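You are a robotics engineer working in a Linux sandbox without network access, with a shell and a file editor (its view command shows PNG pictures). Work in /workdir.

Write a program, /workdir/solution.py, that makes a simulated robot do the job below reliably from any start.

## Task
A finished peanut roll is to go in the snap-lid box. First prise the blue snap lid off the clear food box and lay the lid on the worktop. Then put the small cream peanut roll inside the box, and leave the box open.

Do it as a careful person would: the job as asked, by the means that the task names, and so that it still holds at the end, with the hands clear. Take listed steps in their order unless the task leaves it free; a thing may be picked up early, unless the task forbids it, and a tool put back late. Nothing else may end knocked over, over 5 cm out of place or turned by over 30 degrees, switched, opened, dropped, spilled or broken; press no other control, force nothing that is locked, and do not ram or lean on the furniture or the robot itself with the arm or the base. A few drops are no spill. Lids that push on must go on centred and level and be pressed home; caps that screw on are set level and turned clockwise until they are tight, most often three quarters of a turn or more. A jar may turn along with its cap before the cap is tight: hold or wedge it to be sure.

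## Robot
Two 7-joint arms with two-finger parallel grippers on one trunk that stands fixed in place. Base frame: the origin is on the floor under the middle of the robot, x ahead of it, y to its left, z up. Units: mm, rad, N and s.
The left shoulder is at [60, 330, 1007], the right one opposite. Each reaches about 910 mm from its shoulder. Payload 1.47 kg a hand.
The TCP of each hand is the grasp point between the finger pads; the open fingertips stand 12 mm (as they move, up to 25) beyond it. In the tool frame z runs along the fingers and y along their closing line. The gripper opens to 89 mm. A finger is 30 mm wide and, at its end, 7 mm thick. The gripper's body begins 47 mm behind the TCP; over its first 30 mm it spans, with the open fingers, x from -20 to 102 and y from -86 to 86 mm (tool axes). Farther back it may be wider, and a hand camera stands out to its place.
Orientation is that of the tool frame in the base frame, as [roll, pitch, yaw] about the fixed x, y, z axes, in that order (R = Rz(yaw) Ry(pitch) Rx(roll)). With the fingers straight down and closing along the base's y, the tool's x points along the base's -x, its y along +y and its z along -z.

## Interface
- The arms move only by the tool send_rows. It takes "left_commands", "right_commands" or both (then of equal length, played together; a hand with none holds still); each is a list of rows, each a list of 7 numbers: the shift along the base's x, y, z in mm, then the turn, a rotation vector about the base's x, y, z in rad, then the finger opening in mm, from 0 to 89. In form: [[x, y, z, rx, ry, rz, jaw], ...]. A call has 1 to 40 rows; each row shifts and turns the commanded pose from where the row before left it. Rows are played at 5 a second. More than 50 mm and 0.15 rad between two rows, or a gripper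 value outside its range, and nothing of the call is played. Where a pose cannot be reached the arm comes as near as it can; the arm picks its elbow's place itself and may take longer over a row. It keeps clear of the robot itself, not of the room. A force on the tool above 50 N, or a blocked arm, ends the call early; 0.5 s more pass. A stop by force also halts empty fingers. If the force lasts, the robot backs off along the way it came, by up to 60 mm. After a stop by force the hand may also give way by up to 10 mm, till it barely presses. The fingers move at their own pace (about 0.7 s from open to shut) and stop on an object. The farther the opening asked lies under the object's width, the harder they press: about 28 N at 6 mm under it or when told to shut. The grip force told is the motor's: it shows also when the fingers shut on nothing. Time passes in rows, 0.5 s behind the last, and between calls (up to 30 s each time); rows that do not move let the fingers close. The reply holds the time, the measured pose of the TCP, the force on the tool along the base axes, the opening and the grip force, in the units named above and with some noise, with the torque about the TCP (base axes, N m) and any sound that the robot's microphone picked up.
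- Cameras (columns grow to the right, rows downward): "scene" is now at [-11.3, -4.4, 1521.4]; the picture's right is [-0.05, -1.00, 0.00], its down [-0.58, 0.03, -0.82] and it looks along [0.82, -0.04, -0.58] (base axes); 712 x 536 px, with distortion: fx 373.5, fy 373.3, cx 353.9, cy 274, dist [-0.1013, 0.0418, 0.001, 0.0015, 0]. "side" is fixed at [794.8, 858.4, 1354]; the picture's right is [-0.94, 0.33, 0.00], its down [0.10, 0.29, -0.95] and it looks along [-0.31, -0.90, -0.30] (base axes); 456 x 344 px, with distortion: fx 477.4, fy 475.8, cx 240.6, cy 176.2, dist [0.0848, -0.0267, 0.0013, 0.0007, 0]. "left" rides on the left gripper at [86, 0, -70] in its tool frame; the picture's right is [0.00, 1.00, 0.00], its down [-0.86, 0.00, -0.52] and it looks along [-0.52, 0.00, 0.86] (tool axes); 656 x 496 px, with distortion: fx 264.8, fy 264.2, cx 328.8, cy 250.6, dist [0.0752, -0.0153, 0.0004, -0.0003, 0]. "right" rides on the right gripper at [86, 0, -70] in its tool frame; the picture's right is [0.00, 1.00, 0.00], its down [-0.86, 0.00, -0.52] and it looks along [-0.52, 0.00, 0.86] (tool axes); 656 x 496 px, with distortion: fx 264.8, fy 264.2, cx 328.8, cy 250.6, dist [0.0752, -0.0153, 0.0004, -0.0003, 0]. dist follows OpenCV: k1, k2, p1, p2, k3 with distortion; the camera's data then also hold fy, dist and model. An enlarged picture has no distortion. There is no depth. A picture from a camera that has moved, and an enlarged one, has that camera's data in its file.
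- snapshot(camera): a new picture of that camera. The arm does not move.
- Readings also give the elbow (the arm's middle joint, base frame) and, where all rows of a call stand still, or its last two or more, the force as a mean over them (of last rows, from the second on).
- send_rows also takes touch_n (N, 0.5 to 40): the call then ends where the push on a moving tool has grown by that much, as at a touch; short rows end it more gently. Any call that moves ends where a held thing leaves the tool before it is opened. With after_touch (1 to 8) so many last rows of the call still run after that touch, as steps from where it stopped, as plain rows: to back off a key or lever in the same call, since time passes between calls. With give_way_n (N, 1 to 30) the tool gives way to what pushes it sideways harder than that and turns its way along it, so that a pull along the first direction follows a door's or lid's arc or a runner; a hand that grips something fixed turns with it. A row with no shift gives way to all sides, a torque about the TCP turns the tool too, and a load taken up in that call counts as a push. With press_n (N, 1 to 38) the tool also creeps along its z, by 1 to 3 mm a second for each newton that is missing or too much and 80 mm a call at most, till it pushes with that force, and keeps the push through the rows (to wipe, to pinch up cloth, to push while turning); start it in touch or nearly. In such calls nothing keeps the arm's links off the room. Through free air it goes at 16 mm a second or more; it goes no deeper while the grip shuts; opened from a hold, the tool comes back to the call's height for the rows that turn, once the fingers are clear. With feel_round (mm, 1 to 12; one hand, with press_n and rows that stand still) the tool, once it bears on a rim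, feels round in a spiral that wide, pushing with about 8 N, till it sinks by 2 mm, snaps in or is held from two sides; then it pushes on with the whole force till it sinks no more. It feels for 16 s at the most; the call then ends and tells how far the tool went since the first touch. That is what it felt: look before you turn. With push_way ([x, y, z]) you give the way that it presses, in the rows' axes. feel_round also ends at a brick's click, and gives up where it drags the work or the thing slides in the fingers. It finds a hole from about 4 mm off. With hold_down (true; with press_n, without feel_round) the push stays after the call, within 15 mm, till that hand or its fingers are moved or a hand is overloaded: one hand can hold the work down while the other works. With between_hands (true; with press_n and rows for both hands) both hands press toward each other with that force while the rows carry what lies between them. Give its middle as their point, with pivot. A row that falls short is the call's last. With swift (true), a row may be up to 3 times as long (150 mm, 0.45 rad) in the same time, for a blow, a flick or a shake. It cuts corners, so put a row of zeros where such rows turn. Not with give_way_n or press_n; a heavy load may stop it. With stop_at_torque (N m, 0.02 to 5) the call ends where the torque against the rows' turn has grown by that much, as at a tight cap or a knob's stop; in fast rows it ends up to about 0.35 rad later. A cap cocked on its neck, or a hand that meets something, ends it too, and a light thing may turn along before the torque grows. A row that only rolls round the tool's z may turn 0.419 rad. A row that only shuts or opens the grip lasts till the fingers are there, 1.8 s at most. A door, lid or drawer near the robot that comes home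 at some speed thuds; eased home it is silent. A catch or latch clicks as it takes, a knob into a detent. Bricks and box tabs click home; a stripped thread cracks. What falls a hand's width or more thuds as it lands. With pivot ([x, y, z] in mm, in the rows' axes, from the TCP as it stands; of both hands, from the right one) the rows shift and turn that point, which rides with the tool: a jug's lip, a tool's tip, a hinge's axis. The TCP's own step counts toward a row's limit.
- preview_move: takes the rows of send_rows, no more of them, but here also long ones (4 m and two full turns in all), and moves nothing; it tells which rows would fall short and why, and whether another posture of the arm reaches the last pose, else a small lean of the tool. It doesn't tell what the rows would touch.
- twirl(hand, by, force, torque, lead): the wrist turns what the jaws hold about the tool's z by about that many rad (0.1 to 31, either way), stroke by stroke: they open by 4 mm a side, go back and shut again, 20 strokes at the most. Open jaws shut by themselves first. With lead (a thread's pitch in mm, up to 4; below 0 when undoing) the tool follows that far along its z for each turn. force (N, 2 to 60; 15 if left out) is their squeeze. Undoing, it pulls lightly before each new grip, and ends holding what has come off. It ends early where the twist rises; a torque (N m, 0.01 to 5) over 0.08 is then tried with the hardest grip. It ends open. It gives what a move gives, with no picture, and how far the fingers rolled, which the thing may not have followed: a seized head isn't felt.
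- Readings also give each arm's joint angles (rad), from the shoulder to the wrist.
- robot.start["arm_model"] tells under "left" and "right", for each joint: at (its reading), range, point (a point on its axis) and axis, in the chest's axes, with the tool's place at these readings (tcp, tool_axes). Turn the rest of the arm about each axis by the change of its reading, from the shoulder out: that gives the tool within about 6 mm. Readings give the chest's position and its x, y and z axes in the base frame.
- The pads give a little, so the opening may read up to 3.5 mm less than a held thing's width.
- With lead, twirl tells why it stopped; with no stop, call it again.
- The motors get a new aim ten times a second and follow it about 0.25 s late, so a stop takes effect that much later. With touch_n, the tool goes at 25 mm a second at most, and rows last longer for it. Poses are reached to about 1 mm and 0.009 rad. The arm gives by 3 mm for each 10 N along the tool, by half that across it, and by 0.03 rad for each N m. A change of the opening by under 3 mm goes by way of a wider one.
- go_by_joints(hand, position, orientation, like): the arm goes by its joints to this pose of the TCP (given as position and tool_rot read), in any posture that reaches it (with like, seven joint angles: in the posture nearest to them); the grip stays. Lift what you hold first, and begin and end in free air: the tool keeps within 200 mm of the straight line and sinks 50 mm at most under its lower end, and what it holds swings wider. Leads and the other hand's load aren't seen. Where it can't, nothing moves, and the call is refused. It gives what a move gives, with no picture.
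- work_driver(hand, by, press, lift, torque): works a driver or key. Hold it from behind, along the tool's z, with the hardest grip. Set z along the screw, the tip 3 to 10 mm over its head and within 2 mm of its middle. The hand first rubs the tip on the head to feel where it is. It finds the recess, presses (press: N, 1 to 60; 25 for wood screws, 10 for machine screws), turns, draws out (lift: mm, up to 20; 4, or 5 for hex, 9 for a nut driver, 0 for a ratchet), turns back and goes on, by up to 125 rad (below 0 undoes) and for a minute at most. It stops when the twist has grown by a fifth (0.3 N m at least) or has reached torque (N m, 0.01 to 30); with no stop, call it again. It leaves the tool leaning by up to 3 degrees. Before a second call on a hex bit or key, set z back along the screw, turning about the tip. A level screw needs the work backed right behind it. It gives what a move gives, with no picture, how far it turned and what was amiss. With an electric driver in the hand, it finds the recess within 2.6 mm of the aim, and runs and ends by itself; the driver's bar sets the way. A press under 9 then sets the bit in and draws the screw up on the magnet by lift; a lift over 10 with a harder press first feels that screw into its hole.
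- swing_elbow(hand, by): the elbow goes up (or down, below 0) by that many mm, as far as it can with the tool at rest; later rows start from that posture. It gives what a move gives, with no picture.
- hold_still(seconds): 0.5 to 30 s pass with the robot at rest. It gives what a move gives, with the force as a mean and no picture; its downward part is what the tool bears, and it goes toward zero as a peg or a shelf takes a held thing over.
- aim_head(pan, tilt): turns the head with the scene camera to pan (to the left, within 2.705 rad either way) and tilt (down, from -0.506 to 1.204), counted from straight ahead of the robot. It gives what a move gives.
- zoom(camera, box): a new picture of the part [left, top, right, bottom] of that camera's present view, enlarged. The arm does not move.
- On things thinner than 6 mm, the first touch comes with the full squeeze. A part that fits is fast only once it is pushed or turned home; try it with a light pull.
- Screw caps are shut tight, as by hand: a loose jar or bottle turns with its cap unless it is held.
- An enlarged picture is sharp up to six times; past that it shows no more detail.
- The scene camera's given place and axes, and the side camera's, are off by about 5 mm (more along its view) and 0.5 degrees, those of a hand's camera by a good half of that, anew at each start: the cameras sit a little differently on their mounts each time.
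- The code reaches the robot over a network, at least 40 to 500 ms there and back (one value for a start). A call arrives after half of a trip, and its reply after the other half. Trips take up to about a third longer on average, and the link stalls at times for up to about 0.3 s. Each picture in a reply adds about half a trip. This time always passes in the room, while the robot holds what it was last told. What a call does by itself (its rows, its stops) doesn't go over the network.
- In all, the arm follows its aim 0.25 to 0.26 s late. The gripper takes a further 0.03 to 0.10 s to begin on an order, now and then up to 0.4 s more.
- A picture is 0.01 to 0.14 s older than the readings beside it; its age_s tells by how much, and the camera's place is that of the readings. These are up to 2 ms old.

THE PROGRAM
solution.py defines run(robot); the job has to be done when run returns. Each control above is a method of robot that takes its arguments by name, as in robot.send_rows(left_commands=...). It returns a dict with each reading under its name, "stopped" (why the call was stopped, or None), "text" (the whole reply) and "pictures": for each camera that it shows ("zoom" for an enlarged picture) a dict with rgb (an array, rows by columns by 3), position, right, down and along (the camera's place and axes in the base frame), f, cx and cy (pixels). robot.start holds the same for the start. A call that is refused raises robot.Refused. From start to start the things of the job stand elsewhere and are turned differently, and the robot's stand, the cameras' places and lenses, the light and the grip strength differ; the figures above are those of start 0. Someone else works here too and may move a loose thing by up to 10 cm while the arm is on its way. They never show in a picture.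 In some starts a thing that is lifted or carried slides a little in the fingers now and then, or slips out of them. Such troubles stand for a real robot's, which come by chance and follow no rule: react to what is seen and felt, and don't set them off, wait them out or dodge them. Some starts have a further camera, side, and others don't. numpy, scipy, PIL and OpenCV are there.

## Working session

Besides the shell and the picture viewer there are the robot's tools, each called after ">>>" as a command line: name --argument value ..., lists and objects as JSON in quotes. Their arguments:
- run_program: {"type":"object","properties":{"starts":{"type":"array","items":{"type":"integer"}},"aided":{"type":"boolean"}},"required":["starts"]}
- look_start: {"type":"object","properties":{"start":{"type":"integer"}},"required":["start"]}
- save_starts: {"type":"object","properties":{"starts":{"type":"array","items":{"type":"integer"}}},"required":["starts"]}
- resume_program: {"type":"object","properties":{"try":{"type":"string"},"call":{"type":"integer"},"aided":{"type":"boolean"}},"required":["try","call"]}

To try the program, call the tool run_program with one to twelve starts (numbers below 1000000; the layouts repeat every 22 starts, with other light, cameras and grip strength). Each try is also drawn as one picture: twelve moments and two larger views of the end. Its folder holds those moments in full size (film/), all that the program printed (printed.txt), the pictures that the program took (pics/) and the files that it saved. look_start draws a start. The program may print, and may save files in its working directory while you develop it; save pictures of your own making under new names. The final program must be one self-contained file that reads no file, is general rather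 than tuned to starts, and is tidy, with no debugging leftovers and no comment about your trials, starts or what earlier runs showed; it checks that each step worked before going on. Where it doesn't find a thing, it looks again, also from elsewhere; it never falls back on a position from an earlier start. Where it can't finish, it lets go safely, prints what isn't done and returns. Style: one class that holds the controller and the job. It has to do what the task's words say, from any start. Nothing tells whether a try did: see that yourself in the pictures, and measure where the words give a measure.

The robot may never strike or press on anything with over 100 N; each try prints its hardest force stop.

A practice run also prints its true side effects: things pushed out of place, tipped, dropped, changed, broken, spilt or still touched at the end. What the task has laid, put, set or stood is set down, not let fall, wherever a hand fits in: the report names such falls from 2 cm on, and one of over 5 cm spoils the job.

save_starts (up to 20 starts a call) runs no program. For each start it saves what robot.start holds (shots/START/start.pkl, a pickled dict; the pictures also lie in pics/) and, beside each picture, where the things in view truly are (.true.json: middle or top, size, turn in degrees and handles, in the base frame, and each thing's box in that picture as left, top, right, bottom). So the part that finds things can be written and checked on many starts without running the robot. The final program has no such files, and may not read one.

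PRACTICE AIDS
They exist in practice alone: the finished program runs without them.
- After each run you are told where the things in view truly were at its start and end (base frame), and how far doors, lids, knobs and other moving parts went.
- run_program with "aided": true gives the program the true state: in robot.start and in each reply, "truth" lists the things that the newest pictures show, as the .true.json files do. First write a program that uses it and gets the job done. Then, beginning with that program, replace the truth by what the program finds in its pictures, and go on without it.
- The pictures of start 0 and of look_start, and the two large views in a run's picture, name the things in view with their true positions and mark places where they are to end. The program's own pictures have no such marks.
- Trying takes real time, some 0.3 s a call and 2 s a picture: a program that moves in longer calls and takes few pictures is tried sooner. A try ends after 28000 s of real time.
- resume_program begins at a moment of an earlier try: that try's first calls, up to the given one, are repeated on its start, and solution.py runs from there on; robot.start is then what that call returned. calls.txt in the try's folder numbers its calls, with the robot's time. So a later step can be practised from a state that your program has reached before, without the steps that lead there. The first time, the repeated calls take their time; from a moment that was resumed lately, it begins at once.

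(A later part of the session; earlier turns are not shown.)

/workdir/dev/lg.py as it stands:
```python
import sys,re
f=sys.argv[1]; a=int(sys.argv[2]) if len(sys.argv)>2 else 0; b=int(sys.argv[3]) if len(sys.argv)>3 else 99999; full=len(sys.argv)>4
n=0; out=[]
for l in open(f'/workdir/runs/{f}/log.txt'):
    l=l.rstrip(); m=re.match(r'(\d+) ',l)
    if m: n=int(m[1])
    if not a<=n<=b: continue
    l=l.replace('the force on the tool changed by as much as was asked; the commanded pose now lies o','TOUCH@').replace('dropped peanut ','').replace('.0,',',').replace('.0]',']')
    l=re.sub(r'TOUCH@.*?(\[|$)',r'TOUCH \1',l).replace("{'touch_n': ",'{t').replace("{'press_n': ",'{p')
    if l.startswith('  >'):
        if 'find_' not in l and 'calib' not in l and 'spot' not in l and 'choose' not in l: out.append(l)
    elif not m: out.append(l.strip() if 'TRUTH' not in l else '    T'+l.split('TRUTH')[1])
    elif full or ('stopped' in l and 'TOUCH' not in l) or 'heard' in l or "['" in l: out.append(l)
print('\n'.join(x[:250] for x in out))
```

>>> run_program --starts '[0,1,2,3,4,5,6,7,8,9,12,14]' --aided true

```text
start 0: the program ran to its end; ended at 234 s after 128 calls; force stops 0; side effects: none; picture: runs/028_start0/film.png
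truly, at the start (base frame, mm): food box middle [600.0, -177.0, 900.0], turned 0.0 degrees; frying cupboard worktop top [758.0, -280.0, 870.0], turned -90.0 degrees; dropped peanut roll middle [511.0, 70.0, 875.0], turned 111.0 degrees; lid middle [600.0, -177.0, 929.0], turned 0.0 degrees; kitchen scale tare button middle [512.0, 445.0, 929.0], slid to -0.0 (shut 0.0, open 2.0)
truly, at the end (base frame, mm): food box middle [602.0, -178.0, 900.0], turned -1.0 degrees; frying cupboard worktop top [758.0, -280.0, 870.0], turned -90.0 degrees; dropped peanut roll middle [614.0, -182.0, 879.0], turned 91.0 degrees; kitchen scale tare button middle [512.0, 445.0, 929.0], slid to -0.0 (shut 0.0, open 2.0); lid middle [663.0, 3.0, 888.0], turned 0.0 degrees; kitchen scale middle [598.0, 500.0, 919.0], turned -90.0 degrees; colander middle [850.0, -300.0, 932.0], turned 0.0 degrees
truly, parts that move: kitchen scale tare button slides from 0 (shut) to 2 (open) mm: -0 at the start, -0 to -0 on the way, -0 at the end; deep fryer heat dial turns from 270 (shut) to 0 (open) degrees: 270 at the start, 270 to 270 on the way, 270 at the end; left frying cupboard door turns from 0 (shut) to 108 (open) degrees: 0 at the start, 0 to 0 on the way, 0 at the end
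Done: the lid lies on the worktop and the roll is in the open box.

start 1: the program ran to its end; ended at 315 s after 166 calls; force stops 0; side effects: none; picture: runs/028_start1/film.png
truly, at the start (base frame, mm): food box middle [600.0, -51.0, 900.0], turned 0.0 degrees; frying cupboard worktop top [758.0, -230.0, 870.0], turned -90.0 degrees; dropped peanut roll middle [625.0, 198.0, 875.0], turned 150.0 degrees; lid middle [600.0, -51.0, 929.0], turned 0.0 degrees; kitchen scale tare button middle [512.0, 495.0, 929.0], slid to -0.0 (shut 0.0, open 2.0)
truly, at the end (base frame, mm): food box middle [605.0, -51.0, 900.0], turned -2.0 degrees; frying cupboard worktop top [758.0, -230.0, 870.0], turned -90.0 degrees; dropped peanut roll middle [605.0, -53.0, 879.0], turned 89.0 degrees; kitchen scale tare button middle [512.0, 495.0, 929.0], slid to -0.0 (shut 0.0, open 2.0); lid middle [593.0, -271.0, 888.0], turned -2.0 degrees; kitchen scale middle [598.0, 550.0, 919.0], turned -90.0 degrees; colander middle [850.0, -250.0, 932.0], turned 0.0 degrees
truly, parts that move: kitchen scale tare button slides from 0 (shut) to 2 (open) mm: -0 at the start, -0 to -0 on the way, -0 at the end; deep fryer heat dial turns from 270 (shut) to 0 (open) degrees: 270 at the start, 270 to 270 on the way, 270 at the end; left frying cupboard door turns from 0 (shut) to 108 (open) degrees: 0 at the start, 0 to 0 on the way, 0 at the end
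Done: the lid lies on the worktop and the roll is in the open box.

start 2: the program ran to its end; ended at 245 s after 157 calls; force stops 0; side effects: none; picture: runs/028_start2/film.png
truly, at the start (base frame, mm): food box middle [650.0, 47.0, 900.0], turned 0.0 degrees; frying cupboard worktop top [808.0, -230.0, 870.0], turned -90.0 degrees; dropped peanut roll middle [702.0, 324.0, 875.0], turned 2.0 degrees; lid middle [650.0, 47.0, 929.0], turned 0.0 degrees; kitchen scale tare button middle [562.0, 495.0, 929.0], slid to -0.0 (shut 0.0, open 2.0)
truly, at the end (base frame, mm): food box middle [633.0, 139.0, 900.0], turned 2.0 degrees; frying cupboard worktop top [808.0, -230.0, 870.0], turned -90.0 degrees; dropped peanut roll middle [631.0, 136.0, 879.0], turned -88.0 degrees; lid middle [627.0, -91.0, 888.0], turned 1.0 degrees; deep fryer heat dial middle [641.0, -655.0, 960.0], turned to 270.0 degrees (shut 270.0, open 0.0); kitchen scale tare button middle [562.0, 495.0, 929.0], slid to -0.0 (shut 0.0, open 2.0)
truly, parts that move: kitchen scale tare button slides from 0 (shut) to 2 (open) mm: -0 at the start, -0 to -0 on the way, -0 at the end; deep fryer heat dial turns from 270 (shut) to 0 (open) degrees: 270 at the start, 270 to 270 on the way, 270 at the end; left frying cupboard door turns from 0 (shut) to 108 (open) degrees: 0 at the start, 0 to 0 on the way, 0 at the end; top sink unit drawer slides from 0 (shut) to 475 (open) mm: 0 at the start, 0 to 0 on the way, 0 at the end
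Done: the lid lies on the worktop and the roll is in the open box.

start 3: the program ran to its end; ended at 258 s after 154 calls; force stops 0; side effects: none; picture: runs/028_start3/film.png
truly, at the start (base frame, mm): food box middle [600.0, -113.0, 900.0], turned 0.0 degrees; frying cupboard worktop top [758.0, -230.0, 870.0], turned -90.0 degrees; dropped peanut roll middle [506.0, 199.0, 875.0], turned -82.0 degrees; lid middle [600.0, -113.0, 929.0], turned 0.0 degrees
truly, at the end (base frame, mm): food box middle [623.0, -186.0, 900.0], turned 24.0 degrees; frying cupboard worktop top [758.0, -230.0, 870.0], turned -90.0 degrees; dropped peanut roll middle [626.0, -194.0, 879.0], turned 115.0 degrees; kitchen scale tare button middle [512.0, 495.0, 929.0], slid to -0.0 (shut 0.0, open 2.0); kitchen scale middle [598.0, 550.0, 919.0], turned -90.0 degrees; lid middle [660.0, 87.0, 888.0], turned 25.0 degrees
truly, parts that move: kitchen scale tare button slides from 0 (shut) to 2 (open) mm: -0 at the start, -0 to -0 on the way, -0 at the end; left frying cupboard door turns from 0 (shut) to 108 (open) degrees: 0 at the start, 0 to 0 on the way, 0 at the end; deep fryer heat dial turns from 270 (shut) to 0 (open) degrees: 270 at the start, 270 to 270 on the way, 270 at the end
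Done: the lid lies on the worktop and the roll is in the open box.

start 4: the program ran to its end; ended at 89 s after 56 calls; force stops 0; side effects: none; picture: runs/028_start4/film.png
truly, at the start (base frame, mm): food box middle [600.0, -85.0, 900.0], turned 0.0 degrees; frying cupboard worktop top [758.0, -280.0, 870.0], turned -90.0 degrees; dropped peanut roll middle [658.0, 183.0, 875.0], turned -89.0 degrees; lid middle [600.0, -85.0, 929.0], turned 0.0 degrees; kitchen scale tare button middle [512.0, 445.0, 929.0], slid to -0.0 (shut 0.0, open 2.0)
truly, at the end (base frame, mm): food box middle [670.0, -38.0, 900.0], turned -25.0 degrees; frying cupboard worktop top [758.0, -280.0, 870.0], turned -90.0 degrees; dropped peanut roll middle [658.0, 183.0, 875.0], turned -89.0 degrees; lid middle [670.0, -38.0, 929.0], turned -25.0 degrees; kitchen scale tare button middle [512.0, 445.0, 929.0], slid to -0.0 (shut 0.0, open 2.0); kitchen scale middle [598.0, 500.0, 919.0], turned -90.0 degrees
truly, parts that move: kitchen scale tare button slides from 0 (shut) to 2 (open) mm: -0 at the start, -0 to -0 on the way, -0 at the end; left frying cupboard door turns from 0 (shut) to 108 (open) degrees: 0 at the start, 0 to 0 on the way, 0 at the end
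Not done: take the lid off and lay it on the worktop, put the roll in the box (the left arm finds no way).

start 5: the program ran to its end; ended at 253 s after 152 calls; force stops 0; side effects: none; picture: runs/028_start5/film.png
truly, at the start (base frame, mm): food box middle [600.0, -171.0, 900.0], turned 0.0 degrees; frying cupboard worktop top [758.0, -330.0, 870.0], turned -90.0 degrees; dropped peanut roll middle [657.0, 137.0, 875.0], turned -65.0 degrees; lid middle [600.0, -171.0, 929.0], turned 0.0 degrees; kitchen scale tare button middle [512.0, 395.0, 929.0], slid to -0.0 (shut 0.0, open 2.0)
truly, at the end (base frame, mm): food box middle [602.0, -175.0, 900.0], turned 0.0 degrees; frying cupboard worktop top [758.0, -330.0, 870.0], turned -90.0 degrees; dropped peanut roll middle [611.0, -179.0, 879.0], turned -89.0 degrees; kitchen scale tare button middle [512.0, 395.0, 929.0], slid to -0.0 (shut 0.0, open 2.0); kitchen scale middle [598.0, 450.0, 919.0], turned -90.0 degrees; lid middle [593.0, 15.0, 888.0], turned 1.0 degrees; colander middle [850.0, -350.0, 932.0], turned 0.0 degrees; mint green bowl middle [598.0, 710.0, 944.0], turned 0.0 degrees
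truly, parts that move: kitchen scale tare button slides from 0 (shut) to 2 (open) mm: -0 at the start, -0 to -0 on the way, -0 at the end; left frying cupboard door turns from 0 (shut) to 108 (open) degrees: 0 at the start, 0 to 0 on the way, 0 at the end
Done: the lid lies on the worktop and the roll is in the open box.

start 6: the program ran to its end; ended at 289 s after 172 calls; force stops 0; side effects: none; picture: runs/028_start6/film.png
truly, at the start (base frame, mm): food box middle [600.0, -178.0, 900.0], turned 0.0 degrees; frying cupboard worktop top [758.0, -230.0, 870.0], turned -90.0 degrees; dropped peanut roll middle [602.0, -3.0, 875.0], turned 55.0 degrees; lid middle [600.0, -178.0, 929.0], turned 0.0 degrees
truly, at the end (base frame, mm): food box middle [602.0, -180.0, 900.0], turned -1.0 degrees; frying cupboard worktop top [758.0, -230.0, 870.0], turned -90.0 degrees; dropped peanut roll middle [610.0, -184.0, 879.0], turned 90.0 degrees; kitchen scale tare button middle [512.0, 495.0, 929.0], slid to -0.0 (shut 0.0, open 2.0); kitchen scale middle [598.0, 550.0, 919.0], turned -90.0 degrees; lid middle [602.0, 150.0, 888.0], turned 1.0 degrees; colander middle [850.0, -250.0, 932.0], turned 0.0 degrees
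truly, parts that move: kitchen scale tare button slides from 0 (shut) to 2 (open) mm: -0 at the start, -0 to -0 on the way, -0 at the end; deep fryer heat dial turns from 270 (shut) to 0 (open) degrees: 270 at the start, 270 to 270 on the way, 270 at the end; left frying cupboard door turns from 0 (shut) to 108 (open) degrees: 0 at the start, 0 to 0 on the way, 0 at the end
Done: the lid lies on the worktop and the roll is in the open box.

start 7: the program ran to its end; ended at 207 s after 131 calls; force stops 0; side effects: none; picture: runs/028_start7/film.png
truly, at the start (base frame, mm): food box middle [594.0, 0.0, 900.0], turned 0.0 degrees; frying cupboard worktop top [808.0, -230.0, 870.0], turned -90.0 degrees; dropped peanut roll middle [594.0, 327.0, 875.0], turned 104.0 degrees; lid middle [594.0, 0.0, 929.0], turned 0.0 degrees; kitchen scale tare button middle [562.0, 495.0, 929.0], slid to -0.0 (shut 0.0, open 2.0)
truly, at the end (base frame, mm): food box middle [596.0, 2.0, 900.0], turned 0.0 degrees; frying cupboard worktop top [808.0, -230.0, 870.0], turned -90.0 degrees; dropped peanut roll middle [596.0, 2.0, 879.0], turned 90.0 degrees; lid middle [623.0, -267.0, 888.0], turned -1.0 degrees; deep fryer heat dial middle [641.0, -655.0, 960.0], turned to 270.0 degrees (shut 270.0, open 0.0)
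truly, parts that move: kitchen scale tare button slides from 0 (shut) to 2 (open) mm: -0 at the start, -0 to -0 on the way, -0 at the end; deep fryer heat dial turns from 270 (shut) to 0 (open) degrees: 270 at the start, 270 to 270 on the way, 270 at the end; left frying cupboard door turns from 0 (shut) to 108 (open) degrees: 0 at the start, 0 to 0 on the way, 0 at the end; top sink unit drawer slides from 0 (shut) to 475 (open) mm: 0 at the start, 0 to 0 on the way, 0 at the end
Done: the lid lies on the worktop and the roll is in the open box.

start 8: the program ran to its end; ended at 221 s after 133 calls; force stops 0; side effects: none; picture: runs/028_start8/film.png
truly, at the start (base frame, mm): food box middle [592.0, -50.0, 900.0], turned 0.0 degrees; frying cupboard worktop top [808.0, -280.0, 870.0], turned -90.0 degrees; dropped peanut roll middle [553.0, 290.0, 875.0], turned -99.0 degrees; lid middle [592.0, -50.0, 929.0], turned 0.0 degrees; kitchen scale tare button middle [562.0, 445.0, 929.0], slid to -0.0 (shut 0.0, open 2.0)
truly, at the end (base frame, mm): food box middle [593.0, -50.0, 900.0], turned 0.0 degrees; frying cupboard worktop top [808.0, -280.0, 870.0], turned -90.0 degrees; dropped peanut roll middle [591.0, -52.0, 879.0], turned -90.0 degrees; kitchen scale tare button middle [562.0, 445.0, 929.0], slid to -0.0 (shut 0.0, open 2.0); lid middle [625.0, 129.0, 888.0], turned 1.0 degrees; kitchen scale middle [648.0, 500.0, 919.0], turned -90.0 degrees
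truly, parts that move: kitchen scale tare button slides from 0 (shut) to 2 (open) mm: -0 at the start, -0 to -0 on the way, -0 at the end; left frying cupboard door turns from 0 (shut) to 108 (open) degrees: 0 at the start, 0 to 0 on the way, 0 at the end; top sink unit drawer slides from 0 (shut) to 475 (open) mm: 0 at the start, 0 to 0 on the way, 0 at the end
Done: the lid lies on the worktop and the roll is in the open box.

start 9: the program ran to its end; ended at 324 s after 171 calls; force stops 0; side effects: none; picture: runs/028_start9/film.png
truly, at the start (base frame, mm): food box middle [600.0, -134.0, 900.0], turned 0.0 degrees; frying cupboard worktop top [758.0, -230.0, 870.0], turned -90.0 degrees; dropped peanut roll middle [546.0, 146.0, 875.0], turned -54.0 degrees; lid middle [600.0, -134.0, 929.0], turned 0.0 degrees
truly, at the end (base frame, mm): food box middle [602.0, -135.0, 900.0], turned 0.0 degrees; frying cupboard worktop top [758.0, -230.0, 870.0], turned -90.0 degrees; dropped peanut roll middle [603.0, -136.0, 879.0], turned -89.0 degrees; kitchen scale tare button middle [512.0, 495.0, 929.0], slid to -0.0 (shut 0.0, open 2.0); lid middle [683.0, 54.0, 888.0], turned 1.0 degrees; kitchen scale middle [598.0, 550.0, 919.0], turned -90.0 degrees; colander middle [850.0, -250.0, 932.0], turned 0.0 degrees
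truly, parts that move: kitchen scale tare button slides from 0 (shut) to 2 (open) mm: -0 at the start, -0 to -0 on the way, -0 at the end; deep fryer heat dial turns from 270 (shut) to 0 (open) degrees: 270 at the start, 270 to 270 on the way, 270 at the end; left frying cupboard door turns from 0 (shut) to 108 (open) degrees: 0 at the start, 0 to 0 on the way, 0 at the end
Done: the lid lies on the worktop and the roll is in the open box.

start 12: the program ran to its end; ended at 304 s after 158 calls; force stops 0; side effects: none; picture: runs/028_start12/film.png
truly, at the start (base frame, mm): food box middle [650.0, -134.0, 900.0], turned 0.0 degrees; frying cupboard worktop top [808.0, -230.0, 870.0], turned -90.0 degrees; dropped peanut roll middle [591.0, 41.0, 875.0], turned 58.0 degrees; lid middle [650.0, -134.0, 929.0], turned 0.0 degrees
truly, at the end (base frame, mm): food box middle [742.0, -165.0, 900.0], turned 1.0 degrees; frying cupboard worktop top [808.0, -230.0, 870.0], turned -90.0 degrees; dropped peanut roll middle [744.0, -164.0, 879.0], turned 91.0 degrees; kitchen scale tare button middle [562.0, 495.0, 929.0], slid to -0.0 (shut 0.0, open 2.0); kitchen scale middle [648.0, 550.0, 919.0], turned -90.0 degrees; lid middle [742.0, 96.0, 888.0], turned 2.0 degrees; colander middle [905.0, -255.0, 932.0], turned -6.0 degrees
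truly, parts that move: kitchen scale tare button slides from 0 (shut) to 2 (open) mm: -0 at the start, -0 to -0 on the way, -0 at the end; deep fryer heat dial turns from 270 (shut) to 0 (open) degrees: 270 at the start, 270 to 270 on the way, 270 at the end; left frying cupboard door turns from 0 (shut) to 108 (open) degrees: 0 at the start, 0 to 0 on the way, 0 at the end
Done: the lid lies on the worktop and the roll is in the open box.

start 14: the program ran to its end; ended at 266 s after 146 calls; force stops 0; side effects: none; picture: runs/028_start14/film.png
truly, at the start (base frame, mm): food box middle [600.0, -82.0, 900.0], turned 0.0 degrees; frying cupboard worktop top [758.0, -230.0, 870.0], turned -90.0 degrees; dropped peanut roll middle [649.0, 153.0, 875.0], turned 21.0 degrees; lid middle [600.0, -82.0, 929.0], turned 0.0 degrees; kitchen scale tare button middle [512.0, 495.0, 929.0], slid to -0.0 (shut 0.0, open 2.0)
truly, at the end (base frame, mm): food box middle [602.0, -81.0, 900.0], turned 0.0 degrees; frying cupboard worktop top [758.0, -230.0, 870.0], turned -90.0 degrees; dropped peanut roll middle [608.0, -78.0, 879.0], turned 90.0 degrees; kitchen scale tare button middle [512.0, 495.0, 929.0], slid to -0.0 (shut 0.0, open 2.0); lid middle [586.0, -272.0, 888.0], turned -1.0 degrees; kitchen scale middle [598.0, 550.0, 919.0], turned -90.0 degrees; colander middle [850.0, -250.0, 932.0], turned 0.0 degrees
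truly, parts that move: kitchen scale tare button slides from 0 (shut) to 2 (open) mm: -0 at the start, -0 to -0 on the way, -0 at the end; deep fryer heat dial turns from 270 (shut) to 0 (open) degrees: 270 at the start, 270 to 270 on the way, 270 at the end; left frying cupboard door turns from 0 (shut) to 108 (open) degrees: 0 at the start, 0 to 0 on the way, 0 at the end
Done: the lid lies on the worktop and the roll is in the open box.
```

```bash
cd /workdir; ls; ls dev; python3 dev/lg.py 028_start4 25 70 1 | cut -c1-400 | tail -80
```

```text
__pycache__
dev
pics
runs
shots
solution.py
start0
base.py
cam.py
dist.py
exp.py
exp_tail.py
inj.py
kin.py
lg.py
m.jpg
ma.jpg
mb.jpg
mk.sh
mont.py
o001.png
o002.png
o009.png
o015.png
off.py
p1.py
reg.py
src.py
src_a.py
src_b.py
t1.py
t10.py
t11.py
t12.py
t13.py
t14.py
t15.py
t2.py
t3.py
t4.py
t5.py
t6.py
t7.py
t8.py
t9.py
tail.py
truth.json
vb.py
x.sh
25 send 47.7 r [609.9, -8.7, 894.9] F[-0.2, -0.3, 0.4] w77.4/27.2
    T 25 food box [670, -37, 901] -25.0 0
    T 25 lid [670, -37, 930] -25.0 0
26 send 49.2 r [610.2, -8.5, 894] F[-0.31, 0.03, 0.07] w88.8/0.0
    T 26 food box [670, -37, 900] -25.0 0
    T 26 lid [670, -37, 929] -25.0 0
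27 send 50.8 r [553.2, 18.7, 904.5] F[0, 0.5, -0.1] w88.8/0.0
28 send 52.0 r [552.9, 17.9, 1021.5] F[0.3, -0.1, -0.2] w88.8/0.1
29 go_b 56.8 r [469.8, -290, 1153] F[0.1, 0.2, 0.9] w88.8/0.0
30 send 59.2 l [500.2, 299.8, 1153.2] F[1.2, 0.4, 0.1] w88.7/0.0 r [500.6, -299.6, 1152.7] F[0.2, 0.1, -0.7] w88.8/0.0
33 send 61.1 l [559.8, 230.1, 1153] F[-0.1, -0.3, 0] w88.7/0.1 r [560.4, -230.3, 1152.3] F[-0.4, -0.9, -0.4] w88.8/0.2
36 send 63.3 l [519.3, 120.4, 1152.9] F[0, 0.9, -1] w88.7/0.0 r [520.3, -119.1, 1152.9] F[-0.4, -0.6, 0.3] w88.8/0.1
fit blue [668.1, -38.2, -25.5, 53] 0.84
< find_lid [668.1, -38.2, -25.5, 53]
edge 460
39 send 66.9 l [469.4, 289.6, 1153.1] F[0, 0.2, 0] w88.7/0.0 r [469.6, -289.6, 1152.4] F[1.1, 0.2, 0.3] w88.8/0.0
  > hold_box
40 go_b 71.2 r [512, 36.3, 1024.7] F[0.4, -0.3, 0.5] w88.8/0.1
41 send 72.4 r [543.6, 21.4, 973.9] F[0.7, -0.5, -0.2] w88.8/0.1
fit blue [667.1, -36.4, -25.5, 52] 0.77
< find_lid [667.1, -36.4, -25.5, 52]
43 send 76.5 r [551.4, 18, 894] F[0.5, 0, 0] w88.8/0.0 {t4}
44 send 77.5 r [551.4, 18.1, 894.4] F[0.09, -0.21, 0.18] w88.8/0.0
fit blue [669.6, -37.7, -25, 52] 0.77
< find_lid [669.6, -37.7, -25, 52]
46 send 78.6 r [570.1, 9.7, 895] F[-0.3, -0.1, -0.1] w88.8/0.0
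47 send 81.0 r [609.8, -9.8, 894.3] F[0.2, -0.4, -0.4] w88.8/0.1 {t4}
48 send 82.5 r [609.7, -9.7, 894.6] F[-0.17, 0.07, 1.4] w78.1/27.2
    T 48 food box [670, -38, 900] -25.0 0
    T 48 lid [670, -38, 929] -25.0 0
< hold_box True
  > prise
REFUSED go_by_joints {'hand': 'left', 'position': [717.0666579772692, 114.94036818999408, 1027.887522728358], 'like': [0.5, 0.4, -0.2, 1.8, 1.5, 1.2, -2.1], 'orientation': [-3.141592653589793, -1.1344640137963142, -2.0158552860534504]} it found no wa
REFUSED go_by_joints {'hand': 'left', 'position': [717.0666579772692, 114.94036818999408, 1042.887522728358], 'like': [0.5, 0.4, -0.2, 1.8, 1.5, 1.2, -2.1], 'orientation': [-3.141592653589793, -1.1344640137963142, -2.0158552860534504]} it found no wa
REFUSED go_by_joints {'hand': 'left', 'position': [717.0666579772692, 114.94036818999408, 1057.887522728358], 'like': [0.5, 0.4, -0.2, 1.8, 1.5, 1.2, -2.1], 'orientation': [-3.141592653589793, -1.1344640137963142, -2.0158552860534504]} it found no wa
REFUSED go_by_joints {'hand': 'left', 'position': [717.0666579772692, 114.94036818999408, 1072.887522728358], 'like': [0.5, 0.4, -0.2, 1.8, 1.5, 1.2, -2.1], 'orientation': [-3.141592653589793, -1.1344640137963142, -2.0158552860534504]} it found no wa
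  > let_go
49 send 84.4 r [610.2, -9.3, 893.9] F[-0.12, -0.24, 0.35] w88.8/0.0
50 send 85.9 r [553.7, 16.8, 903.9] F[0.4, 0.1, 0.5] w88.8/0.0
51 send 87.1 r [555.2, 16.3, 1021.7] F[0.2, 0.2, -0.1] w88.8/0.1
52 send 88.8 l [469.4, 289.2, 1153.6] F[0.4, 0, 0] w0.1/22.9 r [553.2, 15, 1118.9] F[0.7, -1.6, 0.8] w88.8/0.0
< let_go None
```

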